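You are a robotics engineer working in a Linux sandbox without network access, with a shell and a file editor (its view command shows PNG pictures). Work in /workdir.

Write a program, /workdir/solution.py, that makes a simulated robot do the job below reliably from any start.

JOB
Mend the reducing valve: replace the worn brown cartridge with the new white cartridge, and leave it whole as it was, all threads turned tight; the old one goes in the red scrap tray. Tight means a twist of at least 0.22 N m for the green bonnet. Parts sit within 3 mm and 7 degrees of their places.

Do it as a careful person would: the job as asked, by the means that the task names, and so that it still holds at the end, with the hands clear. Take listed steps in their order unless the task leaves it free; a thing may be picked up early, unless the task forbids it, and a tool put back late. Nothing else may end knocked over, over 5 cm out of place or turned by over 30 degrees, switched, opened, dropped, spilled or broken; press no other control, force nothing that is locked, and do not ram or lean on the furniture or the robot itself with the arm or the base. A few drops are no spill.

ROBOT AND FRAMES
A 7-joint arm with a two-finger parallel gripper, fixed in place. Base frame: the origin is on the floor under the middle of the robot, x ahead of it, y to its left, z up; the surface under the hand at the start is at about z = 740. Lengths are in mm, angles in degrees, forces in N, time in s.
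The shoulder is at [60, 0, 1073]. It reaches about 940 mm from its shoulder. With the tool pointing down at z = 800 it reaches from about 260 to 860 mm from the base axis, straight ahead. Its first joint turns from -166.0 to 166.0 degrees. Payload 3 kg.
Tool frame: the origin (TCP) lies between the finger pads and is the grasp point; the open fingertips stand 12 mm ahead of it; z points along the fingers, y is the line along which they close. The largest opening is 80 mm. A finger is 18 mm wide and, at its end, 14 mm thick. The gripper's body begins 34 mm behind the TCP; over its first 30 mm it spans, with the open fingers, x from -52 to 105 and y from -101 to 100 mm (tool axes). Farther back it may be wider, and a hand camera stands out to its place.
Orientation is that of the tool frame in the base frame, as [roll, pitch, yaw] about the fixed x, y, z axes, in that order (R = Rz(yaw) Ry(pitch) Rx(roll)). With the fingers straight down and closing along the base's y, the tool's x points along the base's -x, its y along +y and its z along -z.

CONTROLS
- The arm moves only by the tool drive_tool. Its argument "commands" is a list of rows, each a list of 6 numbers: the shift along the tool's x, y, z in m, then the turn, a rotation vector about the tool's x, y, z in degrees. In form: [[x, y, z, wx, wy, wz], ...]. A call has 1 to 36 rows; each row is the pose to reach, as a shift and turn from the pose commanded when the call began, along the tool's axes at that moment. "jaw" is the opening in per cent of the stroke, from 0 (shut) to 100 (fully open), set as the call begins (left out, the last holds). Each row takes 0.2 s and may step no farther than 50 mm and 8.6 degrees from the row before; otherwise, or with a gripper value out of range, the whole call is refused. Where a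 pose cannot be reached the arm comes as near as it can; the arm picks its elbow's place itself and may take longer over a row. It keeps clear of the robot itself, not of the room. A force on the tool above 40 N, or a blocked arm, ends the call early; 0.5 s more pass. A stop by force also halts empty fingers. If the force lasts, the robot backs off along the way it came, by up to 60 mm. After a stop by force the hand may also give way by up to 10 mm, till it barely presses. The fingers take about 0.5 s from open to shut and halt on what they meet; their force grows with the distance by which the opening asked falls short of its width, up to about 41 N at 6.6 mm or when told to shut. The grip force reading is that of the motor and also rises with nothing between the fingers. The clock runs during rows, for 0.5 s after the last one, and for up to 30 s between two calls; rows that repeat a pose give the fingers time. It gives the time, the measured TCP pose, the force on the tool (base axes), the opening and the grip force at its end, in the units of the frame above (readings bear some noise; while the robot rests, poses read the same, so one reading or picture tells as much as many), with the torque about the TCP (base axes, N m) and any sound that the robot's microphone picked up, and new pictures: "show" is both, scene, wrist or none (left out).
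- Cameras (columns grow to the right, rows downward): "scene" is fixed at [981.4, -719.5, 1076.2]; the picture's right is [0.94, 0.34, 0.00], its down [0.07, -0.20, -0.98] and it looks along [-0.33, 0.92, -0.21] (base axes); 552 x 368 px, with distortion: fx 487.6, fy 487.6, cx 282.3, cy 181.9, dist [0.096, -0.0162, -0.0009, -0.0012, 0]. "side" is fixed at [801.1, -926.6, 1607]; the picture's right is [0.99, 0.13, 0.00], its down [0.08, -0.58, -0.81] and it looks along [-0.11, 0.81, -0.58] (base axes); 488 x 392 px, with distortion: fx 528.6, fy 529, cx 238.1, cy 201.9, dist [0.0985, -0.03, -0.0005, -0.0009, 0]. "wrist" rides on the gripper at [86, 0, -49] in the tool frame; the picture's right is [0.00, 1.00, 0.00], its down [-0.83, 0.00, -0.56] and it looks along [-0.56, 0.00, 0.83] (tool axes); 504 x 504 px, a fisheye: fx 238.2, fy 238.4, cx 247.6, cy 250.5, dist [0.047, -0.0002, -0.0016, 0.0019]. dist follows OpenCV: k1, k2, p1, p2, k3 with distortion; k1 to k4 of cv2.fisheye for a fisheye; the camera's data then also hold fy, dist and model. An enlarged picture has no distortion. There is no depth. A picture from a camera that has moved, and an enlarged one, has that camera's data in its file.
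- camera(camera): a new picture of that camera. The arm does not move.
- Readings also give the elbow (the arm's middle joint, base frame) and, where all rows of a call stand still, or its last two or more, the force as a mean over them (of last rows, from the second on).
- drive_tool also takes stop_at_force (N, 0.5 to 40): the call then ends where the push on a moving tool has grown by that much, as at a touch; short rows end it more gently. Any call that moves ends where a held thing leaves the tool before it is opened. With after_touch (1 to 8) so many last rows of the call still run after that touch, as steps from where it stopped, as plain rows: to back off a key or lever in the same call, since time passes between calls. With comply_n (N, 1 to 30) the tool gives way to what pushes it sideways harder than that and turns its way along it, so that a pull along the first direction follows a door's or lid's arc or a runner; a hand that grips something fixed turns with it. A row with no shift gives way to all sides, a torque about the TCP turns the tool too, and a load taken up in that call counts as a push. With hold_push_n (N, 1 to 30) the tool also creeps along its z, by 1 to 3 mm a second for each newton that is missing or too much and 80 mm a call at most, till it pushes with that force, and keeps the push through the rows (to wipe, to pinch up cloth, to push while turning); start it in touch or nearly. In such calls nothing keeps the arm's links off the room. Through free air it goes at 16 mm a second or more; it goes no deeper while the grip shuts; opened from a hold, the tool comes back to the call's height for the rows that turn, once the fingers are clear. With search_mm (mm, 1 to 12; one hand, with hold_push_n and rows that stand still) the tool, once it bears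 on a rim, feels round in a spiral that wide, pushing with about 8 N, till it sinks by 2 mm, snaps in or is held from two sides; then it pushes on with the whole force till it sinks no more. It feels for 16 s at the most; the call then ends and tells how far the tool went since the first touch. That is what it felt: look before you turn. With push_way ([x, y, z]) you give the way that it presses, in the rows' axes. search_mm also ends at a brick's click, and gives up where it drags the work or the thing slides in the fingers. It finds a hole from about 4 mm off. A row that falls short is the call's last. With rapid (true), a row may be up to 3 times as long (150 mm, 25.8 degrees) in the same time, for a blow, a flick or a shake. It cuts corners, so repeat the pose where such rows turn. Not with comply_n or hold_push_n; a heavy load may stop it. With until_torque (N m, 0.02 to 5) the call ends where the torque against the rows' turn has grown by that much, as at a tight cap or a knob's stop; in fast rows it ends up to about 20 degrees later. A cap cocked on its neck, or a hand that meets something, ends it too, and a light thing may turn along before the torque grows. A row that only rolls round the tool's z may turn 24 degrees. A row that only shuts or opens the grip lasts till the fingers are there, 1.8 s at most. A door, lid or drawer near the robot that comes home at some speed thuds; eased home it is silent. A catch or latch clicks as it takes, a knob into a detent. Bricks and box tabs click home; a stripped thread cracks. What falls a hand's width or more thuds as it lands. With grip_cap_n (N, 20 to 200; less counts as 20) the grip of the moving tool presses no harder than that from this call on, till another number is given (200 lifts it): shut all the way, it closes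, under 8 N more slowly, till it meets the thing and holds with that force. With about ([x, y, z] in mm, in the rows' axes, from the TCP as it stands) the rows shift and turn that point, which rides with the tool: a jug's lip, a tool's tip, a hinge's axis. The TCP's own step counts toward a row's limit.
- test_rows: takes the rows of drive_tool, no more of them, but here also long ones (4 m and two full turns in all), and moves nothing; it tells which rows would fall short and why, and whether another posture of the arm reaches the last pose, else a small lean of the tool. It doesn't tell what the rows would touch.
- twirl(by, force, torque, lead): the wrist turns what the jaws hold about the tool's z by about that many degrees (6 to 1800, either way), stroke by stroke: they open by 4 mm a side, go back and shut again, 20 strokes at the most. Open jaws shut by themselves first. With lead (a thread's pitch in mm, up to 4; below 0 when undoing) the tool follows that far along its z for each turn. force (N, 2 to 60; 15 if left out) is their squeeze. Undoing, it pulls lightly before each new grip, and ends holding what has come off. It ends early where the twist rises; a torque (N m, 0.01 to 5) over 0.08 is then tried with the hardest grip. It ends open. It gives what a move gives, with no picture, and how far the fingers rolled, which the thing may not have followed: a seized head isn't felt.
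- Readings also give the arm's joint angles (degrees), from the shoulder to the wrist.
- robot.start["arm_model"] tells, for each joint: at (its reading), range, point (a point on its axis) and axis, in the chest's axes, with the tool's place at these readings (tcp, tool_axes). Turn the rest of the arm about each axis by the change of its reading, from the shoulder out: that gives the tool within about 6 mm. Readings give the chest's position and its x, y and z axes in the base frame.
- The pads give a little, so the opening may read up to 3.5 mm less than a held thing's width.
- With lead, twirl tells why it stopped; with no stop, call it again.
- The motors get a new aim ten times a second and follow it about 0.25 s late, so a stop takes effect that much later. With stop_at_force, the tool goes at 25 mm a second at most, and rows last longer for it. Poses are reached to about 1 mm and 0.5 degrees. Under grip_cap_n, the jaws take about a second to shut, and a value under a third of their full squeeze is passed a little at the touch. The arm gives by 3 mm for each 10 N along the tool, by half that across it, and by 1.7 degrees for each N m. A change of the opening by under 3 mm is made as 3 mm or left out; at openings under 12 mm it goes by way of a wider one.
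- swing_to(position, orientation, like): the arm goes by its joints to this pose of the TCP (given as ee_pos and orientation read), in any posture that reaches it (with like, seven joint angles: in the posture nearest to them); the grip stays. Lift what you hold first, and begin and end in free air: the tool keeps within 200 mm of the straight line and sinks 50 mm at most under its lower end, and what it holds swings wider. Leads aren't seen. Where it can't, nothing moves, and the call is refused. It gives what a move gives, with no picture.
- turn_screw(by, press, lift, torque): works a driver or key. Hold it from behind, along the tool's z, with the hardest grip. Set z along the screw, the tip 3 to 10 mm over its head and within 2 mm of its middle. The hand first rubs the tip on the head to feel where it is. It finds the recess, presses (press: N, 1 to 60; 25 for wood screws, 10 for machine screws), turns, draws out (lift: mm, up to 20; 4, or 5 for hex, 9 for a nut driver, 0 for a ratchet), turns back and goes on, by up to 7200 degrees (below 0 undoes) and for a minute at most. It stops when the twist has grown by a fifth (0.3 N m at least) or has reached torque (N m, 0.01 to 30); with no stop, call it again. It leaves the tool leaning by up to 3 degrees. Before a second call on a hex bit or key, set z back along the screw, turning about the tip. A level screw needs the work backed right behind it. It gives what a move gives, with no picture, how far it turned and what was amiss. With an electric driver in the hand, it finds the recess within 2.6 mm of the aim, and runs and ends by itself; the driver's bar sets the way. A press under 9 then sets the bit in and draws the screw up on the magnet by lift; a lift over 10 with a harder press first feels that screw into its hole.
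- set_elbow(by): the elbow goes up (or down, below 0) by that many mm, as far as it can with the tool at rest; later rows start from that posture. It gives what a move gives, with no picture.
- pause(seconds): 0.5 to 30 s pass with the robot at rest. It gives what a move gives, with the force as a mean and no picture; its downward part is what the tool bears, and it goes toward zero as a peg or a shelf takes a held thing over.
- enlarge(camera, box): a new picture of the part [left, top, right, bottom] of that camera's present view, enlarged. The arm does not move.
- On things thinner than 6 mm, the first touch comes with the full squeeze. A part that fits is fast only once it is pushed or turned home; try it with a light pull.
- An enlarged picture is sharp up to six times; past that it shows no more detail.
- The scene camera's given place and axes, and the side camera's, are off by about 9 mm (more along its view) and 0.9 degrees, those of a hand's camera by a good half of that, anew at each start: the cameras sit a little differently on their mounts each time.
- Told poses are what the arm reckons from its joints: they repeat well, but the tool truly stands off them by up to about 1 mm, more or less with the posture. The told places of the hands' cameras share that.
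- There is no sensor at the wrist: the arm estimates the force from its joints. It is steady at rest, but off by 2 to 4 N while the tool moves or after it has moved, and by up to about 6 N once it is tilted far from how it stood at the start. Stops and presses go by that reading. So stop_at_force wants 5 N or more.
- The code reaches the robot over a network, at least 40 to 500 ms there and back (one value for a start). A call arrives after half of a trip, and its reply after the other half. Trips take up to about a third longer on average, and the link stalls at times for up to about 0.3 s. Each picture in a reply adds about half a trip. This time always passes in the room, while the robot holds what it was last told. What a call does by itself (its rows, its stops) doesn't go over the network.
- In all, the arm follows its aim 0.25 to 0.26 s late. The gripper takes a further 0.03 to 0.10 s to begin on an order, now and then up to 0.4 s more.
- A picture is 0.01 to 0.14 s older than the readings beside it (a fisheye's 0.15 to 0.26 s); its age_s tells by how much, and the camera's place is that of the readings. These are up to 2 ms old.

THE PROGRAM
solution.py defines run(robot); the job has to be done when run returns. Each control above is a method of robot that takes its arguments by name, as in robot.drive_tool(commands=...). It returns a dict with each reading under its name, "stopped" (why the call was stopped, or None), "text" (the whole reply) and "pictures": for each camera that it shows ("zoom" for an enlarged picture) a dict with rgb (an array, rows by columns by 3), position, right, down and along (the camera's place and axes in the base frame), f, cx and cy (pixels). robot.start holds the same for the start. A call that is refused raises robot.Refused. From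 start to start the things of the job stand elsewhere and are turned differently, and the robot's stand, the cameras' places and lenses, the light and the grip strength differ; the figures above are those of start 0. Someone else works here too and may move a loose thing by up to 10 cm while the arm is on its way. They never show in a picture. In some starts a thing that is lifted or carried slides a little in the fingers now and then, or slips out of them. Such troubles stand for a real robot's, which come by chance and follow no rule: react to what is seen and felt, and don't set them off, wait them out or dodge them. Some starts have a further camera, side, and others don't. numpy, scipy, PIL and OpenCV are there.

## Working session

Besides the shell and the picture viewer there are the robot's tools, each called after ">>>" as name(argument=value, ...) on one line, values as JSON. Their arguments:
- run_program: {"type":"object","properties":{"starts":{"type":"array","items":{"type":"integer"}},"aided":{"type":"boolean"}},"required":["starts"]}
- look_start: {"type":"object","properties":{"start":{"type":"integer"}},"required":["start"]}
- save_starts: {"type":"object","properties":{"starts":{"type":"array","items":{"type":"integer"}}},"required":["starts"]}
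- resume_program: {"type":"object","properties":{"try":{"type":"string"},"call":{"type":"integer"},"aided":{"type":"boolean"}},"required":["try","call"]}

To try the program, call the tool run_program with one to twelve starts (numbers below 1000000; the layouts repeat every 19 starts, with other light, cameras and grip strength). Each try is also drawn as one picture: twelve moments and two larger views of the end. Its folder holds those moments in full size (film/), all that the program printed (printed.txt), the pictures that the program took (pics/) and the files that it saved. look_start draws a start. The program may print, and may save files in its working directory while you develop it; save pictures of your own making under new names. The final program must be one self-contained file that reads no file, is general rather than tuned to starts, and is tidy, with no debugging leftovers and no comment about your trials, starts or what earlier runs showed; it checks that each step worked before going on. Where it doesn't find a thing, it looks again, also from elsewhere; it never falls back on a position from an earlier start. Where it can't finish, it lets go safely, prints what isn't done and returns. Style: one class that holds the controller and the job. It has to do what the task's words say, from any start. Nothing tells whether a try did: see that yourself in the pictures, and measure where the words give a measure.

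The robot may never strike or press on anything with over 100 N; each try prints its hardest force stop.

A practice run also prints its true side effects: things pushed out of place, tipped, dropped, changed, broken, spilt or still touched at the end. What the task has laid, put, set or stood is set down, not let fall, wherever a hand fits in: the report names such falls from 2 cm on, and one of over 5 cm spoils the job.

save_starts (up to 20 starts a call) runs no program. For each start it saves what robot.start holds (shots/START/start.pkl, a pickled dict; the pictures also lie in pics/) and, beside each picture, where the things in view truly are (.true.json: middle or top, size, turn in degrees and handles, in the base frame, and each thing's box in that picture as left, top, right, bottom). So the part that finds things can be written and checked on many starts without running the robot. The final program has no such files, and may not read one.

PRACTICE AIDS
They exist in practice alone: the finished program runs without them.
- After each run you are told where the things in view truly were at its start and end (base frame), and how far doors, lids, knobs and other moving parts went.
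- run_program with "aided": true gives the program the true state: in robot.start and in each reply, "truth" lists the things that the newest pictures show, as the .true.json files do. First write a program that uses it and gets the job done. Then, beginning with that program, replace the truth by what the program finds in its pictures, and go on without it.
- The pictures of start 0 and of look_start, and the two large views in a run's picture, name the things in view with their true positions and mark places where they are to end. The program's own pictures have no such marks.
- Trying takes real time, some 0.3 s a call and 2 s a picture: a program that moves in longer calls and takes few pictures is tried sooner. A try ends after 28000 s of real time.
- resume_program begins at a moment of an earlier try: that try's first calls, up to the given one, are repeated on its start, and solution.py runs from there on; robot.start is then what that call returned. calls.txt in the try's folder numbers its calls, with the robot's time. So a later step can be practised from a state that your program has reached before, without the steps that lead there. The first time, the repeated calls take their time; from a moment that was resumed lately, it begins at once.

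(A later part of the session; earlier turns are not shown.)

```bash
cd /workdir && sed -n 1,380p src.py
```

```text
"""Replace the cartridge of a reducing valve, guided by the hand camera and by touch.

Lengths are in mm and angles in degrees. All parts are round: a profile is the half section
of one, as (radius, height over its foot).
"""
from types import SimpleNamespace as Record

import cv2
import numpy as np
from scipy.spatial.transform import Rotation

BODY = [(0, 54), (15.4, 54), (15.4, 76.4), (17, 78), (22.4, 78), (24.1, 76.3), (24.1, 66), (27.8, 66),
        (27.8, 53), (0, 53)]
CARTRIDGE = [(0, 0), (13.5, 0), (15, 1.7), (15, 24), (22.5, 24), (22.5, 26.5), (14.5, 27), (14.5, 30.8),
             (13.3, 32), (7, 32), (7, 50.6), (5.5, 52), (0, 52)]
# seat: height of the foot over the board when fitted; grip: height of the TCP over the foot;
# width: finger gap on it; push: force that drives it home, where it is a push fit.
PARTS = {
    'worn': dict(label='worn cartridge', colour='brown', seat=54, grip=48, width=13, push=0, profile=CARTRIDGE),
    'new': dict(label='new cartridge', colour='light', seat=54, grip=48, width=13, push=32, profile=CARTRIDGE),
    'slip': dict(label='slip ring', colour='blue', seat=81, grip=13.5, width=43.5, push=0,
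                 profile=[(15, 0), (22.4, 0), (22.4, 9.5), (22, 10), (16, 10), (15, 9)]),
    'spring': dict(label='spring', colour='light', seat=86, grip=30, width=24, push=0,
                   profile=[(8.5, 0), (12, 0), (12, 35.3), (8.5, 35.3)]),
    'cup': dict(label='spring cup', colour='brass', seat=116, grip=13.5, width=31.6, push=0,
                profile=[(0, 0), (16.4, 0), (16.4, 9.6), (14.9, 11.2), (7, 11.2), (7, 19.2), (6, 20.2), (0, 20.2)]),
    'bonnet': dict(label='bonnet', colour='green', seat=66, grip=68, width=43.2, push=0,
                   profile=[(0, 0), (29.1, 0), (29.1, 26.5), (27, 28.4), (22, 28.4), (22, 77), (21.3, 78), (12, 78),
                            (12, 85.5), (10.4, 87), (6, 87), (6, 96.7), (4.7, 98), (0, 98)]),
    'scale': dict(label='scale ring', colour='yellow', seat=144, grip=13.5, width=45.3, push=0,
                  profile=[(12.5, 0), (23.5, 0), (23.5, 8.5), (23, 9), (13.6, 9), (12.5, 7.9)]),
    'knob': dict(label='setting knob', colour='red', seat=154, grip=14, width=33, push=25,
                 profile=[(0, 0), (17, 0), (17, 18), (15, 20), (0, 20)]),
}
ABOVE_CARTRIDGE = ['slip', 'spring', 'cup', 'bonnet', 'scale', 'knob']
PITCH, THREAD = 2.0, 8.0    # the bonnet's thread: advance per turn, and length
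TWIST = 0.36                # N m, safely over the 0.22 that counts as tight
# colour: (hue, hue tolerance, least saturation)
HUES = {'red': (2, 14, .55), 'brown': (20, 12, .3), 'brass': (38, 14, .45), 'yellow': (48, 14, .55),
        'green': (140, 22, .33), 'teal': (180, 18, .17), 'blue': (220, 18, .45)}
# Points on the hand's hull in tool axes: its body, the box on its back, the camera, and the wrist.
HAND = ([(x, y, z) for x, z in ((-22, -34), (0, -34), (22, -34), (-31, -62), (31, -62)) for y in range(-102, 103, 17)]
        + [(-52, y, -58) for y in range(-60, 61, 20)]
        + [(x, y, z) for x, z in ((50, -62), (68, -46), (86, -34), (105, -52)) for y in (-14, 14)]
        + [(95 * np.cos(a), 95 * np.sin(a), -112) for a in np.radians(range(0, 360, 20))])
BOARD_TOP = 749.0           # nominal; corrected by touch
SHOULDER = np.array([60.0, 0.0])
REACH = 780.0               # from the shoulder's axis, with the fingers straight down
FINGERTIP = 12.0
CELL = 2.5                  # of the maps of the board
UP = np.array([0.0, 0.0, 1.0])


class ValveRepair:
    """Controller and job. LookupError means that a part is not where it was thought to be."""

    def __init__(self, robot):
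        self.robot = robot
        self.note(robot.start)
        self.pos, self.rot = self.tcp.copy(), self.tcp_rot.copy()
        self.yaw, self.lean = self.heading(-self.rot[:, 0]), 0.0
        self.opening = robot.start['finger_gap']
        self.lens = robot.start['pictures']['wrist']
        self.eye = (self.lens['position'] - self.pos) @ self.rot
        self.sight = self.rot.T @ self.picture_axes(self.lens)
        self.mount = np.zeros(6)
        self.floor = BOARD_TOP
        self.parts = {name: Record(**{**data, 'profile': np.array(data['profile'], float)}, name=name, foot=None,
                                   heading=0.0, slope=0.0, spin=0.0) for name, data in PARTS.items()}
        for part in self.parts.values():
            part.radius, part.height = part.profile.max(0)
        self.stack = [self.parts[name] for name in ['worn'] + ABOVE_CARTRIDGE]
        self.held = self.hold = None
        self.valve = self.tray = self.grey = None
        self.fittings, self.leaflet, self.spots = np.zeros((0, 4)), np.zeros((0, 4)), {}
        self.grid = np.stack(np.meshgrid(np.arange(100, 1100, CELL), np.arange(-500, 900, CELL), indexing='ij'), -1)

    # ---- geometry

    @staticmethod
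    def axes(heading, slope=0.0):
        return Rotation.from_euler('ZY', [heading, slope], degrees=True).as_matrix()

    @classmethod
    def tool_axes(cls, yaw, lean=0.0):
        """Fingers down, closing across the heading yaw, and leaning toward that heading."""
        return cls.axes(yaw, -lean) * [-1, 1, -1]

    @staticmethod
    def heading(vector):
        return float(np.degrees(np.arctan2(vector[1], vector[0])))

    @staticmethod
    def nearest_turn(angle, reference):
        return reference + (angle - reference + 180) % 360 - 180

    def azimuth(self, point):
        return self.heading(point[:2] - SHOULDER)

    def point(self, xy, height=0.0):
        return np.array([xy[0], xy[1], self.floor + height])

    def stack_top(self):
        return max([BODY[3][1]] + [part.seat + part.height for part in self.stack])

    def stack_profiles(self):
        return [np.array(BODY, float)] + [part.profile + [0, part.seat] for part in self.stack]

    def held_pose(self, pos, rot, hold):
        """Foot and axes of a part whose hold is (TCP off its axis, TCP over its foot, lean of the tool)."""
        axes = rot @ self.tool_axes(0, hold[2]).T
        return pos - axes @ [hold[0], 0, hold[1]], axes

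    def carry_pose(self, foot, yaw):
        """Place of the TCP, yaw and lean at which the held part stands upright on that foot."""
        return foot + self.axes(yaw) @ [self.hold[0], 0, self.hold[1]], yaw, self.hold[2]

    # ---- room for the hand

    def obstacles(self, skip=()):
        """All known things as upright posts (x, y, radius, top)."""
        posts = [self.leaflet]
        if self.valve is not None and 'valve' not in skip:
            posts += [[[*self.valve, 30, self.stack_top()]], self.fittings + [*self.valve, 0, 0]]
        if self.tray is not None and 'tray' not in skip:
            posts.append([[*self.tray, 85, 30]])
        for part in self.parts.values():
            if part.foot is not None and part.name not in skip:
                axis = self.axes(part.heading, part.slope)[:, 2]
                for radius, height in part.profile[part.profile[:, 0] > 0]:
                    centre = part.foot + height * axis
                    posts.append([[*centre[:2], radius, centre[2] - self.floor + radius * np.hypot(*axis[:2])]])
        return np.vstack(posts) + [0, 0, 0, self.floor]

    def clearance(self, pos, yaw, lean, opening, posts, hold=None):
        """Least gap between the posts and the hand, with what it holds, in that pose or above it."""
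        fingers = [(x, side * (opening / 2 + out), z) for x in (-9, 9) for side in (-1, 1)
                   for out, z in ((0, 12), (14, 12), (24, -12))]
        rot = self.tool_axes(yaw, lean)
        points = pos + np.array(HAND + fingers) @ rot.T
        over_board = points[:len(HAND), 2].min() - self.floor
        if hold is not None:
            foot, axes = self.held_pose(pos, rot, hold)
            rim = [(r * x, r * y, z) for r, z in self.held.profile for x, y in ((1, 0), (0, 1), (-1, 0), (0, -1))]
            points = np.vstack([points, foot + np.array(rim) @ axes.T])
        posts = posts[np.linalg.norm(posts[:, :2] - pos[:2], axis=1) < posts[:, 2] + 150 + 2 * abs(lean)]
        beside = np.linalg.norm(points[:, None, :2] - posts[:, :2], axis=2) - posts[:, 2]
        return np.maximum(beside, points[:, 2:] - posts[:, 3]).min(initial=over_board)

    def best_grasp(self, pos, opening, posts, wish=None):
        """(clearance, yaw, lean) of the roomiest way to bring the TCP to a standing part."""
        azimuth, beyond = self.azimuth(pos), np.linalg.norm(pos[:2] - SHOULDER) - REACH
        wish = azimuth + 30 if wish is None else wish
        ways = [(azimuth + turn, 0.0) for turn in range(-75, 181, 15)]
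        if -90 <= wish - azimuth <= 185:
            ways.append((wish, 0.0))
        if beyond > 0:
            lean = min(45.0, 5 + beyond / 3.3)
            ways = [(azimuth + turn + back, sign * lean) for turn in (-15, 0, 15) for back, sign in ((0, 1), (175, -1))]
        rated = [(min(self.clearance(pos, *way, opening, posts), 22), *way) for way in ways]
        return max(rated, key=lambda way: way[0] - 0.02 * abs(way[1] - wish))

    # ---- motion

    def note(self, reply):
        self.reading = reply
        self.tcp = np.array(reply['ee_pos'], float)
        self.tcp_rot = Rotation.from_euler('xyz', reply['orientation'], degrees=True).as_matrix()

    def drive(self, poses, **options):
        """Run through poses (place, yaw, lean); tell whether the last one was reached without a stop."""
        for first in range(0, len(poses), 36):
            chunk = poses[first:first + 36]
            rows = [[*((pos - self.pos) @ self.rot / 1000),
                     *Rotation.from_matrix(self.rot.T @ self.tool_axes(yaw, lean)).as_rotvec(degrees=True)]
                    for pos, yaw, lean in chunk]
            self.note(self.robot.drive_tool(commands=[[float(x) for x in row] for row in rows], **options))
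            stop = self.reading['stopped']
            along = [np.linalg.norm(pos - self.tcp) + 50 * np.linalg.norm(self.tool_axes(yaw, lean) - self.tcp_rot)
                     for pos, yaw, lean in chunk]
            pos, self.yaw, self.lean = chunk[int(np.argmin(along)) if stop else -1]
            self.pos, self.rot = np.array(pos, float), self.tool_axes(self.yaw, self.lean)
            if stop and "row's line" in stop:
                self.pos[2] = self.tcp[2]
                if 'until_torque' in options:
                    self.yaw = self.nearest_turn(self.heading(self.tcp_rot[:, 1]) - 90, self.yaw)
                    self.rot = self.tool_axes(self.yaw, self.lean)
            elif stop or 'out of reach' in self.reading['text']:
                self.pos, self.rot = self.tcp.copy(), self.tcp_rot.copy()
                self.yaw = self.nearest_turn(self.heading(self.rot[:, 1]) - 90, self.yaw)
                stop = stop or 'out of reach'
            if self.held and self.reading['finger_gap'] < self.held.width * 0.5:
                raise LookupError(f'the {self.held.label} left the fingers')
            if stop:
                return False
        return True

    @staticmethod
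    def leg(start, end, step):
        """Poses (x, y, z, yaw, lean) along a straight line, starting and ending gently."""
        way = end - start
        length, turn = np.linalg.norm(way[:3]), np.hypot(*way[3:])
        count = int(np.ceil(max(length / step, turn / (8.2 if length > 1e-6 or way[4] else 23))))
        speeds = np.r_[0.35, 0.7, np.ones(count - 2), 0.7, 0.35] if count > 2 else np.ones(count)
        return list(start + np.outer(np.cumsum(speeds) / max(speeds.sum(), 1), way))

    def follow(self, corners, step=36.0, **options):
        """Go through poses (x, y, z, yaw, lean) in free air and come to rest."""
        poses = [np.array([*self.pos, self.yaw, self.lean])]
        for corner in corners:
            poses += self.leg(poses[-1], np.array(corner, float), step)
        if not self.drive([(p[:3], p[3], p[4]) for p in poses[1:] + poses[-1:]], **options):
            raise RuntimeError('the arm was stopped on its way')

    def go(self, pos, yaw=None, lean=None, **options):
        self.follow([[*pos, self.yaw if yaw is None else yaw, self.lean if lean is None else lean]], **options)

    def travel(self, pos, yaw, lean=0.0, opening=None):
        """Go up, across at a height that clears everything, and down; the jaws may change meanwhile."""
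        options = {} if opening is None else {'jaw': min(opening / 0.8, 100)}
        self.opening = self.opening if opening is None else opening
        posts, height = self.obstacles(), max(self.pos[2], pos[2])
        start, end = np.array([*self.pos[:2], self.yaw, self.lean]), np.array([*pos[:2], yaw, lean])
        distance = np.linalg.norm(end[:2] - start[:2])
        count, middle = int(distance / 20) + 4, end.copy()
        middle[2] = np.clip(yaw, self.yaw - 8 - distance / 4, self.yaw + 8 + distance / 4)  # the rest is a quick roll
        for x, y, *turn in [*np.linspace(start, middle, count), *np.linspace(middle, end, 8)]:
            while self.clearance(np.array([x, y, height]), *turn, self.opening, posts,
                                 self.hold if self.held else None) < 15:
                height += 10
        self.follow([np.insert(corner, 2, height) for corner in (start, middle, end)] + [[*pos, yaw, lean]], **options)

    def lower(self, height, force=7.0, slow=12.0, step=1.5):
        """Sink to that height, slowly over the last stretch; tell whether something was touched before."""
        near = min(self.pos[2], height + slow)
        heights = [*np.linspace(self.pos[2], near, int(np.ceil((self.pos[2] - near) / 20)) + 1)[1:],
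                   *np.linspace(near, height, int(np.ceil(abs(near - height) / step)) + 1)[1:], height]
        return not self.drive([(np.array([*self.pos[:2], z]), self.yaw, self.lean) for z in heights],
                              stop_at_force=force)

    def rise(self, by, step=20.0):
        self.go(self.pos + by * UP, step=step)

    def line_up(self, pos, yaw, lean):
        """Go to a pose nearby and take out the arm's own error."""
        self.go(pos, yaw, lean, step=12)
        error = (pos - self.tcp) * [1, 1, 0]
        if np.linalg.norm(error) > 0.5:
            self.go(self.pos + 0.8 * error)

    def jaws(self, opening):
        self.held, self.opening = None, min(opening, 80.0)
        self.drive([(self.pos, self.yaw, self.lean)], jaw=self.opening / 0.8)

    def grip(self, part):
        """Shut the fingers; tell whether they hold a thing as wide as the part."""
        self.jaws(0)
        self.opening = self.reading['finger_gap']
        self.held = part if abs(self.opening - part.width) < 3 else None
        return self.held is not None

    # ---- pictures

    @staticmethod
    def picture_axes(picture):
        return Rotation.from_matrix(np.array([picture['right'], picture['down'], picture['along']]).T).as_matrix()

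    def view(self, picture):
        axes = self.picture_axes(picture)
        eye, rot = np.array(picture['position'], float), axes @ self.sight.T
        return Record(rgb=np.ascontiguousarray(picture.get('rgb')), eye=eye, axes=axes, pos=eye - rot @ self.eye,
                      rot=rot, gap=self.reading['finger_gap'], centre=np.array([picture['cx'], picture['cy']]),
                      focal=np.array([picture['f'], picture.get('fy', picture['f'])]), dist=picture.get('dist'))

    def camera(self, view, mount=None):
        """The camera's true place and axes, given the error of its mount."""
        mount = self.mount if mount is None else mount
        return view.eye + view.axes @ mount[:3], view.axes @ Rotation.from_rotvec(mount[3:], degrees=True).as_matrix()

    def project(self, view, points, mount=None):
        eye, axes = self.camera(view, mount)
        rays = (points - eye) @ axes
        if view.dist is None:
            return view.centre + view.focal * rays[..., :2] / rays[..., 2:]
        off_axis = np.linalg.norm(rays[..., :2], axis=-1, keepdims=True) + 1e-9
        angle = np.arctan2(off_axis, rays[..., 2:])
        angle = angle * np.polyval([*view.dist[::-1], 1], angle ** 2)
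        return view.centre + view.focal * rays[..., :2] * angle / off_axis

    def in_sight(self, view, points):
        """Which points lie in the picture and are not hidden by the hand."""
        eye = self.eye + self.sight @ self.mount[:3]
        rays = (points - view.pos) @ view.rot - eye
        pixels, size = self.project(view, points), np.array(view.rgb.shape[1::-1])
        seen = (pixels > 3).all(-1) & (pixels < size - 4).all(-1) & (-rays[..., 0] < 4 * rays[..., 2])
        if view.dist is not None:
            seen &= np.linalg.norm(pixels - view.centre, axis=-1) < 0.5 * size[0]
        for x in (10, 0, -10):
            share = (x - eye[0]) / np.minimum(rays[..., 0], -1e-6)
            y, z = np.abs(eye[1] + share * rays[..., 1]), eye[2] + share * rays[..., 2]
            seen &= (share > 1) | (z > FINGERTIP + 1) | (y < view.gap / 2 - 1) | (y > view.gap / 2 + 16 + (12 - z) / 2)
        return seen

    @staticmethod
    def sample(image, pixels):
        flat = pixels.reshape(-1, pixels.shape[-2], 2).astype(np.float32)
        values = cv2.remap(image, flat[..., 0], flat[..., 1], cv2.INTER_LINEAR, borderMode=cv2.BORDER_REPLICATE)
        return values.reshape(pixels.shape[:-1] + image.shape[2:])

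    def snapshot(self):
        return self.view(self.robot.camera(camera='wrist')['pictures']['wrist'])

    def zoom(self, centre, size):
        """An enlarged picture of the region of that size round a point."""
        whole = self.view(self.lens)
        whole.eye, whole.axes = self.tcp + self.tcp_rot @ self.eye, self.tcp_rot @ self.sight
        limit = np.array(whole.rgb.shape[1::-1])
        half = int(np.clip(whole.focal[0] * size / 2 / np.linalg.norm(centre - whole.eye), 42, 0.3 * limit.min()))
        x, y = np.clip(self.project(whole, centre), half, limit - half).astype(int).tolist()
        reply = self.robot.enlarge(camera='wrist', box=[x - half, y - half, x + half, y + half])
        return self.prepare(self.view(reply['pictures']['zoom']))

    @staticmethod
    def prepare(view):
        view.lab = cv2.GaussianBlur(cv2.cvtColor(view.rgb, cv2.COLOR_RGB2LAB).astype(np.float32), (0, 0), 1.0)
        return view

    def colour(self, view, name):
        """Mask of the pixels of that colour; light and dark are judged against the surroundings."""
        smooth = cv2.GaussianBlur(view.rgb, (0, 0), 0.7)
        hue, saturation, value = cv2.split(cv2.cvtColor((smooth / self.grey).astype(np.float32), cv2.COLOR_RGB2HSV))
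        if name in HUES:
            middle, tolerance, least = HUES[name]
            mask = (np.abs(self.nearest_turn(hue, middle) - middle) < tolerance) & (saturation > least) & (value > .25)
        elif name in ('light', 'dark'):
            contrast = smooth.max(2) / (cv2.medianBlur(smooth.max(2), 51) + 1.0)
            mask = (contrast > 1.3) & (saturation < .25) if name == 'light' else contrast < .75
        else:
            mask = (saturation < .25) & (value > 1.45) if name == 'white' else (saturation < .14) & (value > .35)
        return mask.astype(np.float32)

    # ---- fitting round parts to pictures

    def outline(self, view, profiles, foot, axes):
        """Points and tangents, in the part's own axes, of the edges that the camera sees."""
        eye = (self.camera(view)[0] - foot) @ axes
        bearing, distance = np.arctan2(eye[1], eye[0]), np.hypot(*eye[:2])
        section = np.zeros((800, 160), np.uint8)
        points, tangents = [], []
        for profile in profiles:
            cv2.fillPoly(section, [np.round(4 * (profile + [0, 10])).astype(np.int32)], 1)
            for (radius, low), (next_radius, high) in zip(profile, np.roll(profile, -1, 0)):
                if radius > 0:
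                    angle = np.linspace(0, 2 * np.pi, int(4 * radius) + 8, endpoint=False)
                    points += [(radius * np.cos(a), radius * np.sin(a), low) for a in angle]
                    tangents += [(-np.sin(a), np.cos(a), 0) for a in angle]
                if 0 < radius == next_radius < distance:
                    for a in bearing + np.arccos(radius / distance) * np.array([-1, 1]):
                        side = [(radius * np.cos(a), radius * np.sin(a), z) for z in np.arange(low + 1, high, 1.5)]
                        points, tangents = points + side, tangents + [UP] * len(side)
        section[:, :2] = section[:, 2:3]
        section = cv2.erode(section, np.ones((3, 3), np.uint8))
        points, tangents = np.array(points), np.array(tangents)
        toward = (eye - points) / np.linalg.norm(eye - points, axis=1, keepdims=True)
        ray = points[:, None] + toward[:, None] * np.arange(0.8, 110, 0.8)[:, None]
        rows = np.clip(np.round(4 * (ray[..., 2] + 10)), 0, 799).astype(int)
        columns = np.clip(np.round(4 * np.hypot(ray[..., 0], ray[..., 1])), 0, 159).astype(int)
        seen = ~section[rows, columns].any(1) & self.in_sight(view, foot + points @ axes.T)
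        return points[seen], tangents[seen]

    def edge_pixels(self, view, points, tangents, mount=None):
        """Where edges lie in the picture, their normals there, and the pixels per mm."""
        pixels = self.project(view, points, mount)
        along = self.project(view, points + 0.1 * tangents, mount) - pixels
        normals = along[:, ::-1] * [1, -1] / (np.linalg.norm(along, axis=1, keepdims=True) + 1e-9)
        return pixels, normals, view.focal[0] / ((points.mean(0) - view.eye) @ view.axes[:, 2])

    def scan(self, view, profiles, foot, axes, shifts, blur=0.7):
        """(score, shift) of the shift that lays the part's edges best on those of the picture."""
        points, tangents = self.outline(view, profiles, foot, axes)
```

```bash
cd /workdir && sed -n 380,760p src.py
```

```text
        points, tangents = self.outline(view, profiles, foot, axes)
        if len(points) < 30:
            return 0.0, np.zeros(3)
        every = len(points) // 250 + 1
        points, tangents = foot + points[::every] @ axes.T, tangents[::every] @ axes.T
        _, normals, scale = self.edge_pixels(view, points, tangents)
        down, right = np.gradient(cv2.GaussianBlur(view.lab, (0, 0), blur * scale) * blur * scale, axis=(0, 1))
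        grain = np.dstack([(right ** 2 - down ** 2).sum(2), 2 * (right * down).sum(2)]).astype(np.float32)
        doubled = np.c_[normals[:, 0] ** 2 - normals[:, 1] ** 2, 2 * normals[:, 0] * normals[:, 1]]
        found = self.sample(grain, self.project(view, points + shifts[:, None]))
        agreement = (found * doubled).sum(2) / (np.linalg.norm(found, axis=2) + 10)
        scores = (np.maximum(agreement, 0) ** 3).mean(1)
        return float(scores.max()), shifts[scores.argmax()]

    def match(self, view, pixels, normals, spread):
        """For each edge point, the offset along its normal to the likeliest edge, and a weight."""
        offsets = np.arange(-int(3 * spread) - 3, int(3 * spread) + 3.1, 0.5)
        across = pixels[:, None] + normals[:, None] * offsets[:, None]
        line = sum(self.sample(view.lab, across + side * normals[:, None, ::-1] * [1, -1]) for side in (-1.5, 0, 1.5))
        slope, offsets = np.linalg.norm(line[:, 4:] - line[:, :-4], axis=2) / 6, offsets[3:-3]
        before, here, after = slope[:, :-2], slope[:, 1:-1], slope[:, 2:]
        weight = (here >= before) * (here > after) * here ** 2 / (here ** 2 + 9) * np.exp(-(offsets / spread) ** 2 / 2)
        finer = np.clip(0.5 * (before - after) / np.minimum(before - 2 * here + after, -1e-6), -0.5, 0.5)
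        best = np.arange(len(pixels)), weight.argmax(1)
        return (offsets + 0.5 * finer)[best], weight[best]

    def fit(self, views, profiles, pose, start, sigma, prior=None, widths=(1.0, 0.7, 0.5, 0.35, 0.3)):
        """Refine the values that pose() turns into (foot, axes, mount); gives them and the share of edges met."""
        values, stiffness = np.array(start, float), 1 / np.array(sigma, float) ** 2
        prior = values.copy() if prior is None else prior
        for width in widths:
            normal, pull, scores = np.diag(stiffness), (prior - values) * stiffness, []
            foot, axes, mount = pose(values)
            for view in views:
                points, tangents = self.outline(view, profiles, foot, axes)
                if len(points) < 30:
                    return values, 0.0
                pixels, normals, scale = self.edge_pixels(view, foot + points @ axes.T, tangents @ axes.T, mount)
                offsets, weights = self.match(view, pixels, normals, width * scale)
                varied = [pose(values + change) for change in 0.01 * np.eye(len(values))]
                slopes = np.array([((self.project(view, f + points @ a.T, m) - pixels) * normals).sum(1)
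                                   for f, a, m in varied]) / 0.01
                weighted = slopes * weights / (2 * width * scale) ** 2
                normal, pull = normal + weighted @ slopes.T, pull + weighted @ offsets
                scores.append(weights.mean())
            values = values + np.linalg.solve(normal, pull)
        return values, float(np.min(scores))

    @staticmethod
    def lattice(*spans):
        """All sums of the multiples -count..count of each (step, count)."""
        shifts = np.zeros((1, 3))
        for step, count in spans:
            shifts = (shifts[:, None] + np.outer(np.arange(-count, count + 1), step)).reshape(-1, 3)
        return shifts

    def locate(self, views, profiles, foot, reach=14):
        """(foot, score) of an upright thing near that foot; its height is fitted too, given two views."""
        level = self.lattice(((1.2, 0, 0), int(reach / 1.2)), ((0, 1.2, 0), int(reach / 1.2)))
        foot = foot + np.mean([self.scan(view, profiles, foot, np.eye(3), level)[1] for view in views], axis=0)
        return self.fit(views, profiles, lambda values: (values, np.eye(3), None), foot,
                        [3, 3, 3 if len(views) > 1 else 0.01])

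    def look_at_hold(self):
        """Measure how the part sits in the fingers."""
        part, hold = self.held, self.hold
        foot, axes = self.held_pose(self.tcp, self.tcp_rot, hold)
        view = self.zoom(foot + axes[:, 2] * part.height / 2, 1.25 * max(2 * part.radius, 0.8 * part.height) + 12)
        foot, axes = self.held_pose(view.pos, view.rot, hold)
        play = 0 if part.name == 'spring' else 1    # the coils look alike, so they only tell the height
        _, shift = self.scan(view, [part.profile], foot, axes, self.lattice((axes[:, 0], 8 * play), (axes[:, 2], 10)))
        start = hold - [shift @ axes[:, 0], shift @ axes[:, 2], 0]
        self.hold, score = self.fit([view], [part.profile],
                                    lambda values: (*self.held_pose(view.pos, view.rot, values), None),
                                    start, [2 * play + .001, 2, 2 * play + .001], hold)
        if score < 0.25:
            raise LookupError(f'the {part.label} is not seen in the fingers')
        return score

    # ---- the layout

    def overview(self, radius, azimuths):
        """Whole pictures from high over the board."""
        views = []
        if self.pos[2] < 1119:
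            self.go([*self.pos[:2], 1120])
        for azimuth in azimuths:
            self.travel(self.axes(azimuth) @ [radius, 0, 1120] + [*SHOULDER, 0], azimuth, opening=0)
            views.append(self.snapshot())
        return views

    def chart(self, views, colour, height, blur=0.0):
        """Map over the grid of the share of views in which the point at that height has that colour."""
        points = np.dstack([self.grid, np.full(self.grid.shape[:2], self.floor + height)])
        seen = [self.in_sight(view, points) for view in views]
        votes = sum(self.sample(self.colour(view, colour), self.project(view, points)) * mask
                    for view, mask in zip(views, seen))
        share = (votes / np.maximum(sum(seen), 1)).astype(np.float32)
        return cv2.GaussianBlur(share, (0, 0), blur / CELL) if blur else share

    def peak(self, chart):
        best = np.unravel_index(chart.argmax(), chart.shape)
        return self.grid[best].copy(), chart[best]

    def read_chart(self, chart, places):
        return self.sample(chart.astype(np.float32), ((places - self.grid[0, 0]) / CELL)[..., ::-1])

    def spot_valve(self, views):
        """Rough place of the whole valve: the red knob over the green bonnet."""
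        self.grey = np.median(np.vstack([view.rgb[60:300, 100:400].reshape(-1, 3) for view in views]), axis=0)
        place, strength = self.peak(self.chart(views, 'red', 168, 8) * self.chart(views, 'green', 95, 12))
        return place if strength > 0.15 else None

    def solve_mount(self, views):
        """Find the valve's axis and the error of the camera's mount together, from views all round."""
        profiles, foot, seen = self.stack_profiles(), self.point(self.valve), []
        for view in views:
            depth = (foot + 150 * UP - view.eye) / np.linalg.norm(foot + 150 * UP - view.eye)
            across = np.cross(depth, view.axes[:, 0])
            box = self.lattice((1.6 * view.axes[:, 0], 13), (1.6 * across, 13), (5 * depth, 4))
            seen.append(self.scan(view, profiles, foot, np.eye(3), box, blur=1.0)[1])
        design = np.vstack([np.hstack([np.eye(3)[:, :2], -view.axes]) for view in views])
        start = [*np.linalg.lstsq(design, np.ravel(seen), rcond=None)[0], 0, 0, 0]
        values, score = self.fit(views, profiles, lambda v: (foot + [v[0], v[1], 0], np.eye(3), v[2:]), start,
                                 [20, 20, 5, 5, 8, .6, .6, .6], np.zeros(8), (2, 1.5, 1, 1, .7, .5, .4, .3, .3))
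        if score > 0.35:
            self.valve, self.mount = self.valve + values[:2], values[2:]
        return score

    def calibrate(self):
        """Look at the valve from all sides, then touch its knob to learn the true heights."""
        views = []
        for turn, height in ((-60, 215), (15, 255), (90, 215), (165, 240)):
            self.travel(self.point(self.valve, height), self.azimuth(self.valve) + turn, opening=80)
            views.append(self.zoom(self.point(self.valve, 138), 135))
        if self.solve_mount(views) <= 0.35:
            return False
        top = self.stack_top() + FINGERTIP
        self.travel(self.point(self.valve, top + 20), self.azimuth(self.valve) + 45, opening=0)
        if not self.lower(self.floor + top - 10, slow=20):
            return False
        error = self.tcp[2] - self.floor - top
        self.floor += error
        self.mount[:3] -= error * self.sight[2]
        self.rise(25)
        return True

    def map_valve(self, views):
        """Posts for the valve's plate, pipes, clamps and gauge, whose line shows by the green clamps."""
        clamps, brass = self.chart(views, 'green', 60, 8), self.chart(views, 'brass', 45, 8)
        lines = np.array([self.axes(heading)[:2, 0] for heading in range(0, 180, 2)])[:, None]
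        scores = (self.read_chart(clamps, self.valve + lines * [[-88], [88]]).sum(1)
                  + self.read_chart(brass, self.valve + lines * [[-65], [-45], [45], [65]]).sum(1) / 2)
        posts = ([(u, v, 24, 12) for u in np.linspace(-105, 105, 8) for v in (-45, 0, 45)]
                 + [(u, 0, 22, 63) for u in np.linspace(-95, 95, 11)]
                 + [(u, v, 15, 63) for u in (-88, 88) for v in (-16, 16)] + [(0, v, 24, 63) for v in (-42, 42)])
        self.fittings = np.array(posts, float)
        self.fittings[:, :2] = self.fittings[:, :2] @ self.axes(2 * scores.argmax())[:2, :2].T

    def map_board(self, views):
        """Chart the bare board inside the table's teal rim, and the leaflet that leans back from its foot."""
        rim = cv2.morphologyEx(np.uint8(self.chart(views, 'teal', -9) > 0.6), cv2.MORPH_OPEN, np.ones((3, 3)))
        rim[np.linalg.norm(self.grid - self.valve, axis=2) > 700] = 0
        if rim.sum() < 200:
            return False
        beyond = self.valve + self.axes(self.azimuth(self.valve))[:2, 0] * 450
        rim[np.linalg.norm(self.grid - np.minimum(beyond, self.grid[-1, -1]), axis=2) < 5] = 1
        self.table = cv2.fillConvexPoly(np.zeros_like(rim), cv2.convexHull(cv2.findNonZero(rim)), 1) > 0
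        sheet = np.uint8(self.chart(views, 'white', 0) > 0.6) * self.table
        _, labels, stats, _ = cv2.connectedComponentsWithStats(cv2.morphologyEx(sheet, cv2.MORPH_OPEN, np.ones((3, 3))))
        if len(stats) > 1 and stats[1:, cv2.CC_STAT_AREA].max() * CELL ** 2 > 8000:
            sheet = self.grid[labels == 1 + stats[1:, cv2.CC_STAT_AREA].argmax()]
            backs = [self.axes(self.azimuth(sheet.mean(0)) + turn)[:2, 0] for turn in np.arange(-50, 51)]
            back = max(backs, key=lambda way: np.sum(sheet @ way < np.percentile(sheet @ way, 0.1) + 10))
            front, side = np.percentile(sheet @ back, 0.1), np.array([-back[1], back[0]])
            ends = (sheet @ side)[sheet @ back < front + 25]
            # The valve may hide the end that is nearer to it.
            ends = np.append(ends, ends.min() + 420 if self.valve @ side > ends.mean() else ends.max() - 420)
            self.leaflet = np.array([[*(back * (front + 8 + 0.42 * height) + side * along), 10, height + 20]
                                     for height in range(0, 261, 40)
                                     for along in np.arange(ends.min(), ends.max() + 15, 15)])
            self.table &= ((self.grid @ back < front - 5) | (self.grid @ side < ends.min() - 15)
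                           | (self.grid @ side > ends.max() + 15))
        bare = np.uint8((self.chart(views, 'grey', 0) > 0.3) & self.table)
        self.room = cv2.distanceTransform(cv2.medianBlur(bare, 5), cv2.DIST_L2, 5) * CELL
        return True

    def spot_tray(self, views):
        place, strength = self.peak(self.chart(views, 'red', 18, 30) * self.table)
        return place if strength > 0.5 else None

    def sightings(self, views, part):
        """Places on the board that show the part's colour, the likeliest first."""
        chart = self.chart(views, part.colour, 0.65 * part.height, 7) * self.table
        if part.name == 'new':
            chart *= 0.1 + self.chart(views, 'dark', 22, 14)
        for x, y, radius, _ in self.obstacles(skip=[part.name]):
            chart[np.linalg.norm(self.grid - [x, y], axis=2) < radius + 8] *= 0.1
        places = []
        while len(places) < 3 and chart.max() > 0.02:
            places.append(self.peak(chart)[0])
            chart[np.linalg.norm(self.grid - places[-1], axis=2) < 45] = 0
        return places

    def explore(self):
        """Find the valve, the tray and the new cartridge, from further places if need be."""
        for radius, azimuths in ((530, (45, 20, -5)), (680, (0, 22, 44)), (450, (65, 35, 5, -25))):
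            views = self.overview(radius, azimuths)
            self.valve = self.spot_valve(views)
            if self.valve is None or not self.calibrate() or not self.map_board(views):
                continue
            self.map_valve(views)
            self.tray = self.spot_tray(views)
            if self.tray is not None:
                return self.find(self.parts['new'], views)
        raise RuntimeError('the valve and the tray were not found')

    def examine(self, part, place):
        """Look for the part close to a place, from above; note where it stands."""
        lookout = self.point(place, max(part.height + 60, 110))
        lookout[:2] = SHOULDER + (place - SHOULDER) * min(1, (REACH - 20) / np.linalg.norm(place - SHOULDER))
        self.travel(lookout, self.azimuth(place), opening=80)
        view = self.zoom(self.point(place, part.height / 2), part.height + 2 * part.radius + 30)
        foot, score = self.locate([view], [part.profile], self.point(place), reach=25)
        if score > 0.3:
            part.foot, part.slope = foot, 0.0
        return score > 0.3

    def find(self, part, views=None):
        """Search the board for a part."""
        part.foot = None
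        for radius, azimuths in ((530, (45, 20, -5)), (680, (0, 22, 44)), (450, (65, 35, 5, -25))):
            views = views or self.overview(radius, azimuths)
            if any(self.examine(part, place) for place in self.sightings(views, part)):
                return
            views = None
        raise RuntimeError(f'the {part.label} was not found')

    def choose_spot(self, part):
        """A bare spot near the valve where the hand has room and the part is in the way of no other."""
        posts = self.obstacles(skip=[part.name])
        places, room = self.grid[::6, ::6].reshape(-1, 2), self.room[::6, ::6].ravel()
        radius = np.linalg.norm(places - SHOULDER, axis=1)
        apart = (np.linalg.norm(places[:, None] - posts[:, :2], axis=2) - posts[:, 2]).min(1)
        usable = (radius > 360) & (radius < REACH - 30) & (room > part.radius + 15) & (apart > part.radius + 25)
        cost = np.linalg.norm(places - self.valve, axis=1) - 2 * np.minimum(room, 70) - 2 * np.minimum(apart, 70)
        later = [other for other in self.parts.values() if other.foot is not None and other.name == 'new'
                 and other is not part]
        rated = []
        for place in places[usable][np.argsort(cost[usable])]:
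            room, yaw, _ = self.best_grasp(self.point(place, part.grip), part.width + 24, posts)
            for other in later:
                around = np.vstack([self.obstacles(skip=[other.name, part.name, 'valve']),
                                    [*place, part.radius, self.floor + part.height]])
                room = min(room, self.best_grasp(other.foot + other.grip * UP, other.width + 24, around)[0] + 8)
            rated.append((room, place, yaw))
            if room > 20:
                break
        if not rated or max(spot[0] for spot in rated) < 5:
            raise RuntimeError(f'there is no room to set the {part.label} down')
        return max(rated, key=lambda spot: spot[0])[1:]

    # ---- handling parts

    def look_at_valve(self, yaw, opening=None):
        """Check the valve's place and parts from beside or over it; follow it if it has shifted."""
        top = self.stack_top()
        if self.held:
            foot = self.point(self.valve, top + 25) + self.axes(yaw) @ [self.held.radius + 35, 0, 0]
            self.travel(*self.carry_pose(foot, yaw))
        else:
            self.travel(self.point(self.valve, top + 42), yaw, opening=opening)
        view = self.zoom(self.point(self.valve, (top + max(top - 70, 60)) / 2), 85 if top < 110 else 110)
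        foot, score = self.locate([view], self.stack_profiles(), self.point(self.valve))
        if score < 0.3:
            raise RuntimeError('the valve does not look as it should')
        shift = foot[:2] - self.valve
        self.valve = self.valve + shift * (0.35 if np.linalg.norm(shift) < 1.5 else 1)

    def take(self, part, pos, yaw, lean):
        """Sink over the part and grip it."""
        self.line_up(np.array([*pos[:2], pos[2] + part.height - part.grip + FINGERTIP + 8]), yaw, lean)
        touched = self.lower(pos[2], slow=4) and self.pos[2] > pos[2] + 3
        if touched or not self.grip(part):
            self.jaws(part.width + 24)
            self.rise(part.height + 20)
            raise LookupError(f'the fingers missed the {part.label}')
        self.hold = np.array([0, part.grip + self.tcp[2] - pos[2], lean])
        part.spin -= self.yaw

    def release(self):
        part = self.held
        part.spin += self.yaw
        self.jaws(part.width + 24)

    def pick(self, part):
        """Take a part up from the board, after a last look from right above it."""
        for _ in range(3):
            pos = part.foot + part.grip * UP
            _, yaw, lean = self.best_grasp(pos, part.width + 24, self.obstacles(skip=[part.name]), part.heading)
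            self.travel(part.foot + (part.height + 45) * UP, yaw, lean, part.width + 24)
            view = self.zoom(part.foot + part.height / 2 * UP, max(2 * part.radius, part.height) + 40)
            foot, score = self.locate([view], [part.profile], part.foot)
            if score < 0.3:
                raise LookupError(f'the {part.label} is no longer at its place')
            moved, part.foot = np.linalg.norm(foot - part.foot), foot
            if moved < 4:
                break
        self.take(part, part.foot + part.grip * UP, yaw, lean)
        part.foot = None
        self.rise(25, step=8)

    def set_down(self, place, yaw, base=0.0):
        """Stand the held part on the board, or on a base of that height, and let go."""
        part = self.held
        self.travel(*self.carry_pose(self.point(place, 45), yaw))
        self.look_at_hold()
        self.go(*self.carry_pose(self.point(place, 40), yaw), step=8)
        height = self.carry_pose(self.point(place, base), yaw)[0][2]
        if not self.lower(height - 6, slow=14) or self.pos[2] > height + 6:
            self.rise(50)
            raise RuntimeError(f'the {part.label} found no level ground')
        self.release()
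        part.foot, part.heading, part.slope = self.point(place, base), yaw, 0.0
        self.rise(part.height - self.hold[1] + 45)

    def stroke(self, turn, step=20.0, **options):
        """Turn the held bonnet, following its thread; a positive turn undoes it."""
        shares = np.arange(1, np.ceil(abs(turn) / step) + 1) / np.ceil(abs(turn) / step)
        return self.drive([(self.pos + share * turn / 360 * PITCH * UP, self.yaw + share * turn, self.lean)
                           for share in [*shares, 1]], **options)

    def regrip(self, yaw):
        """Let go of the bonnet on its thread and take it again at another yaw."""
        bonnet = self.held
        self.release()
        self.follow([[*self.valve, self.pos[2], turn, 0] for turn in (self.yaw, yaw)])
        if not self.grip(bonnet):
            raise RuntimeError('the fingers missed the bonnet on its thread')
        bonnet.spin -= self.yaw

    def unscrew(self):
        first, done = self.yaw, 0
        while done < THREAD / PITCH * 360 + 720:
            start = self.yaw
            if not (self.stroke(30, step=3) if done == 0 else True) or not self.stroke(start + 210 - self.yaw):
                raise RuntimeError('the bonnet does not turn')
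            done += 210
            if done >= THREAD / PITCH * 360:
                height = self.pos[2]
                if not self.lower(height + 10, force=8, slow=0):
                    return
                self.go([*self.pos[:2], height])
            self.regrip(first)
        raise RuntimeError('the bonnet does not come off its thread')

    def screw_home(self):
        """Turn the bonnet down until the twist shows that it is tight."""
        first, left, idle = self.azimuth(self.valve) + 150, THREAD / PITCH * 360, [0.0]
        while left > -360:
            self.regrip(first)
            fast = min(210, max(0, left - 80))
            free = (not fast or self.stroke(-fast, until_torque=TWIST + 0.1))
            idle += [self.reading['moment'][2]] * free
            slack = np.median(idle)
            free = free and (fast == 210 or self.stroke(fast - 210, step=3, until_torque=TWIST - 0.06))
            left -= first - self.yaw
            if not free:
                if left > 120:
                    raise RuntimeError('the bonnet jams on its thread')
                for _ in range(12):
                    self.stroke(-1.5)
                    if self.reading['moment'][2] - slack > TWIST:
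                        return
        raise RuntimeError('the bonnet does not get tight')

    def pull_off(self, part):
        """Take the topmost part off the valve."""
        yaw = self.azimuth(self.valve) + (-60 if part.name == 'bonnet' else 45)
        self.look_at_valve(yaw, part.width + 24)
        self.take(part, self.point(self.valve, part.seat + part.grip), yaw, 0.0)
```

```bash
cd /workdir && cat dev/debug.py dev/build.sh dev/lg.sh dev/off.py dev/data.py dev/mont.py; nproc; free -g
```

```text
import time as _t, traceback as _tb
np.set_printoptions(precision=1,suppress=True,linewidth=200)
TN=dict(worn='worn brown cartridge',new='white cartridge',slip='blue slip ring',spring='steel spring',cup='brass spring cup',bonnet='green bonnet',scale='yellow scale ring',knob='red setting knob',body='reducing valve body',tray='red scrap tray',leaflet='leaflet')
class Spy:
    def __init__(s,r,log):
        s.r=r; s.start=r.start; s.Refused=r.Refused; s.T={}; s.n=0; s.log=log; s.t=0; s.fresh=set(); s.last=None
    def __getattr__(s,name):
        f=getattr(s.r,name)
        def g(**kw):
            o=f(**kw); s.n+=1; s.t=o.get('time',s.t)
            if o.get('truth'): s.fresh=set()
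            for t in o.get('truth') or []:
                if 'centre' not in t: continue
                old=s.T.get(t['name']); s.T[t['name']]=t; s.fresh.add(t['name'])
                if old and t['name'] in (TN['body'],TN['tray'],TN['leaflet']) and (np.abs(np.subtract(old['centre'],t['centre'])).max()>1 or abs(old['yaw']-t['yaw'])>1): s.log('!! MOVED',t['name'],old['centre'],old['yaw'],t['centre'],t['yaw'])
            heard=[l for l in o['text'].split('\n') if 'heard' in l or 'out of reach' in l]
            if name=='drive_tool' and (o['stopped'] or heard or 'until_torque' in kw):
                s.log('   drive',{k:v for k,v in kw.items() if k!='commands'},len(kw['commands']),o['ee_pos'],o['orientation'],'F',o['force'],'M',o['moment'],'gap',o['finger_gap'],o['finger_force'],(o['stopped'] or '')[8:75],heard)
            return o
        return g
class Debug(ValveRepair):
    def __init__(s,robot):
        s.f=open('log.txt','w'); s.k=0
        super().__init__(Spy(robot,s.log))
    def log(s,*a): print('%3d %4.0f'%(s.robot.n,s.robot.t),*a,file=s.f,flush=True)
    def tr(s,name):
        t=s.robot.T.get(TN[name])
        if not t: return None
        return np.array([*t['centre'][:2],t['foot_top_z'][0]]),t['tilt'],TN[name] in s.robot.fresh
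    def trs(s,name,est=None):
        t=s.tr(name)
        if t is None: return ''
        return 'true %s tilt %s%s'%(t[0],t[1],'' if t[2] else ' (old)')+('' if est is None else ' ERR %s'%(est-t[0]))
    def fit(s,views,profiles,pose,*a,**k):
        v,sc=super().fit(views,profiles,pose,*a,**k)
        s.lastfit=(views,profiles,pose(v),sc); return v,sc
    def keep(s,tag):
        views,profiles,(foot,axes,mount),sc=s.lastfit
        for i,view in enumerate(views):
            im=view.rgb.copy(); P,_=s.outline(view,profiles,foot,axes)
            for u in s.project(view,foot+P@axes.T,mount)[::2]: cv2.circle(im,(int(u[0]*16),int(u[1]*16)),12,(0,255,255),-1,cv2.LINE_AA,4)
            cv2.imwrite('f%03d_%s%d.jpg'%(s.robot.n,tag,i),im[...,::-1])
    def solve_mount(s,views):
        sc=super().solve_mount(views); s.log('mount',s.mount,'score %.2f'%sc,s.trs('body',s.point(s.valve))); return sc
    def calibrate(s):
        r=super().calibrate(); s.log('calibrated',r,'floor %.1f'%s.floor); return r
    def locate(s,views,profiles,foot,*a,**k):
        r=super().locate(views,profiles,foot,*a,**k)
        names=[n for n,p in s.parts.items() if p.profile is profiles[0]] or ['body']
        s.log(' locate',names[0],len(views),r[0],'shift',r[0]-foot,'score %.2f'%r[1],s.trs(names[0],r[0])); s.keep(names[0]); return r
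    def look_at_hold(s,*a,**k):
        h=s.hold; name=s.held.name
        try: r=super().look_at_hold(*a,**k)
        finally:
            v=s.lastfit[0][0]; s.keep('hold_'+name)
            s.log(' hold',name,h,'->',s.hold,'score %.2f'%s.lastfit[3],'gap',s.reading['finger_gap'],s.trs(name,s.held_pose(v.pos,v.rot,s.hold)[0]))
        return r
    def grip(s,part):
        r=super().grip(part); s.log(' grip',part.name,r,s.reading['finger_gap'],s.reading['finger_force'],'F',s.reading['force'],'off',s.tcp-s.pos,'q',s.reading['joint angles']); return r
    def stroke(s,turn,*a,**k):
        r=super().stroke(turn,*a,**k); s.log('  stroke',round(turn),r,'F',s.reading['force'],'M',s.reading['moment'],'off',s.tcp-s.pos); return r
def _wrap(name):
    def w(s,*a,**k):
        s.log(name.upper(),*[x.name if isinstance(x,Record) and hasattr(x,'name') else x for x in a if not isinstance(x,list)])
        try: return getattr(ValveRepair,name)(s,*a,**k)
        except Exception as e:
            s.log('!! in',name,type(e).__name__,e); raise
    setattr(Debug,name,w)
for _n in ('take_off','put_on','find','pick','set_down','seat','inspect','overview','upright','let_go','press'):
    if hasattr(ValveRepair,_n): _wrap(_n)
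def run(robot):
    t0=_t.time(); j=Debug(robot)
    try: j.run()
    except Exception: j.log(_tb.format_exc()); print('EXC',_tb.format_exc()[-120:]); j.robot.pause(seconds=2); j.robot.camera(camera='wrist'); j.robot.camera(camera='scene'); [j.log(n,j.trs(n)) for n in TN]
    j.log('END real %.0f cpu %.0f'%(_t.time()-t0,_t.process_time()))
#!/bin/bash
cd /workdir; if [ "$1" = final ]; then cp src.py solution.py; else cat src.py dev/debug.py $1 > solution.py; fi; python3 -m py_compile solution.py && echo built
#!/bin/bash
# compact log: dev/lg.sh RUN [from-call] [to-call] [width]
awk -v a=${2:-0} -v b=${3:-99999} '($1+0)>=a && ($1+0)<=b' /workdir/runs/$1/log.txt | grep -v '^ *File\|^ *[~^]\+\|^    [a-z]' | sed -E "s/ q \[.*//; s/\{'stop_at_force': ([0-9.]+)\}/touch\1/; s/in row ([0-9]+): the force on the tool changed.*; t?/r\1/; s/ +/ /g; s/\[\]//" | cut -c1-${4:-190}
import sys; sys.path.insert(0,'/workdir')
import pickle, numpy as np, cv2, time
from data import load
from src import *
np.set_printoptions(precision=1,suppress=True,linewidth=200)
class R: pass
def mk(n):
    r=R(); r.start=pickle.load(open(f'/workdir/shots/{n}/start.pkl','rb')); return ValveRepair(r)
if __name__=='__main__':
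  tiles=[]
  for n in range(19):
    d=load(n);T=d['T']; j=mk(n); t0=time.time(); tr=lambda k:np.array(T[k]['centre'][:2])
    j.reading={'finger_gap':0}; vs=[j.view(e['cam']) for e in d['D'][:3]]
    j.reading={'finger_gap':80}; cs=[j.prepare(j.view(e['cam'])) for e in d['D'][3:]]
    j.valve=j.spot_valve(vs); sc=j.solve_mount([cs[1],cs[0],cs[3],cs[4]]); t1=time.time()
    ok=j.map_board(vs); j.map_valve(vs); j.tray=j.spot_tray(vs); S=j.sightings(vs,j.parts['new']); t2=time.time()
    print(n,j.valve-tr('reducing valve body'),j.mount,round(sc,2),'tray',j.tray-tr('red scrap tray'),'new',[s-tr('white cartridge') for s in S],round(t1-t0,1),round(t2-t1,1))
    j.parts['new'].foot=j.point(tr('white cartridge'))
    im=np.dstack([np.uint8(np.clip(j.room*3,0,120)+60*j.table)]*3).copy()
    px=lambda p:tuple(int(x) for x in ((p[:2]-j.grid[0,0])/CELL)[::-1])
    for nm in ABOVE_CARTRIDGE[::-1]:
        p=j.parts[nm]; j.stack.remove(p)
        try: pl,yaw=j.choose_spot(p)
        except RuntimeError as e: print('  ',e); continue
        p.foot=j.point(pl)
        c=j.best_grasp(j.point(pl,p.grip),p.width+24,j.obstacles(skip=[nm]))[0]
        if c<20: print('   tight',nm,c)
        cv2.line(im,px(pl),px(pl-40*j.axes(yaw)[:2,0]),(255,255,0))
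    j.stack=[]
    print('    new grasp',np.array(j.best_grasp(j.parts['new'].foot+48*UP,37,j.obstacles(skip=['new']))),'tray',np.array(j.best_grasp(j.point(j.tray,52),37,j.obstacles(skip=['tray']))),round(time.time()-t2,1))
    for o in j.obstacles(): cv2.circle(im,px(o),int(o[2]/CELL),(255,0,0) if o[3]-749<60 else (0,255,0))
    L=T['leaflet']; A=j.axes(L['yaw'])[:2,:2]; cv2.line(im,px(L['centre'][:2]+A@[-210,-96]),px(L['centre'][:2]+A@[210,-96]),(0,0,255),1)
    L=T['reducing valve body']; A=j.axes(L['yaw'])[:2,:2]; cv2.polylines(im,[np.array([px(L['centre'][:2]+A@c) for c in([-120,-60],[120,-60],[120,60],[-120,60])])],True,(0,0,255))
    tiles.append(im[::-1,::-1][:340,20:480])
  tiles.append(tiles[0]*0)
  cv2.imwrite('/workdir/pics/m.png',np.vstack([np.hstack(tiles[i:i+4]) for i in range(0,20,4)])[...,::-1])
import pickle, numpy as np, cv2
def load(s):
    return pickle.load(open(f'/workdir/runs/{"013" if s<10 else "014"}_start{s}/survey.pkl','rb'))
def project(c,P):
    v=np.asarray(P,float)-c['position']; x,y,z=v@c['right'],v@c['down'],v@c['along']
    if c.get('model')=='fisheye':
        r=np.hypot(x,y)+1e-9; t=np.arctan2(r,z); k=c['dist']; s=t*(1+k[0]*t**2+k[1]*t**4+k[2]*t**6+k[3]*t**8)/r
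        return np.stack([c['cx']+c['f']*s*x,c['cy']+c['fy']*s*y],-1)
    return np.stack([c['cx']+c['f']*x/z,c['cy']+c['f']*y/z],-1)
import sys
from PIL import Image, ImageDraw
def mont(files,out,cols=3,size=500):
    rows=(len(files)+cols-1)//cols
    ims=[Image.open(f).convert('RGB') for f in files]
    for i,m in enumerate(ims):
        k=size/max(m.size); ims[i]=m.resize((int(m.width*k),int(m.height*k)),Image.LANCZOS)
    h=max(m.height for m in ims)
    M=Image.new('RGB',(cols*size,rows*h))
    for i,m in enumerate(ims):
        ImageDraw.Draw(m).text((3,3),files[i].split('/')[-1],fill=(255,255,0))
        M.paste(m,((i%cols)*size,(i//cols)*h))
    M.save(out)
if __name__=='__main__':
    mont(sys.argv[4:],sys.argv[1],int(sys.argv[2]),int(sys.argv[3]))
2
               total        used        free      shared  buff/cache   available
Mem:               3           0           3           0           0           3
Swap:              0           0           0
```

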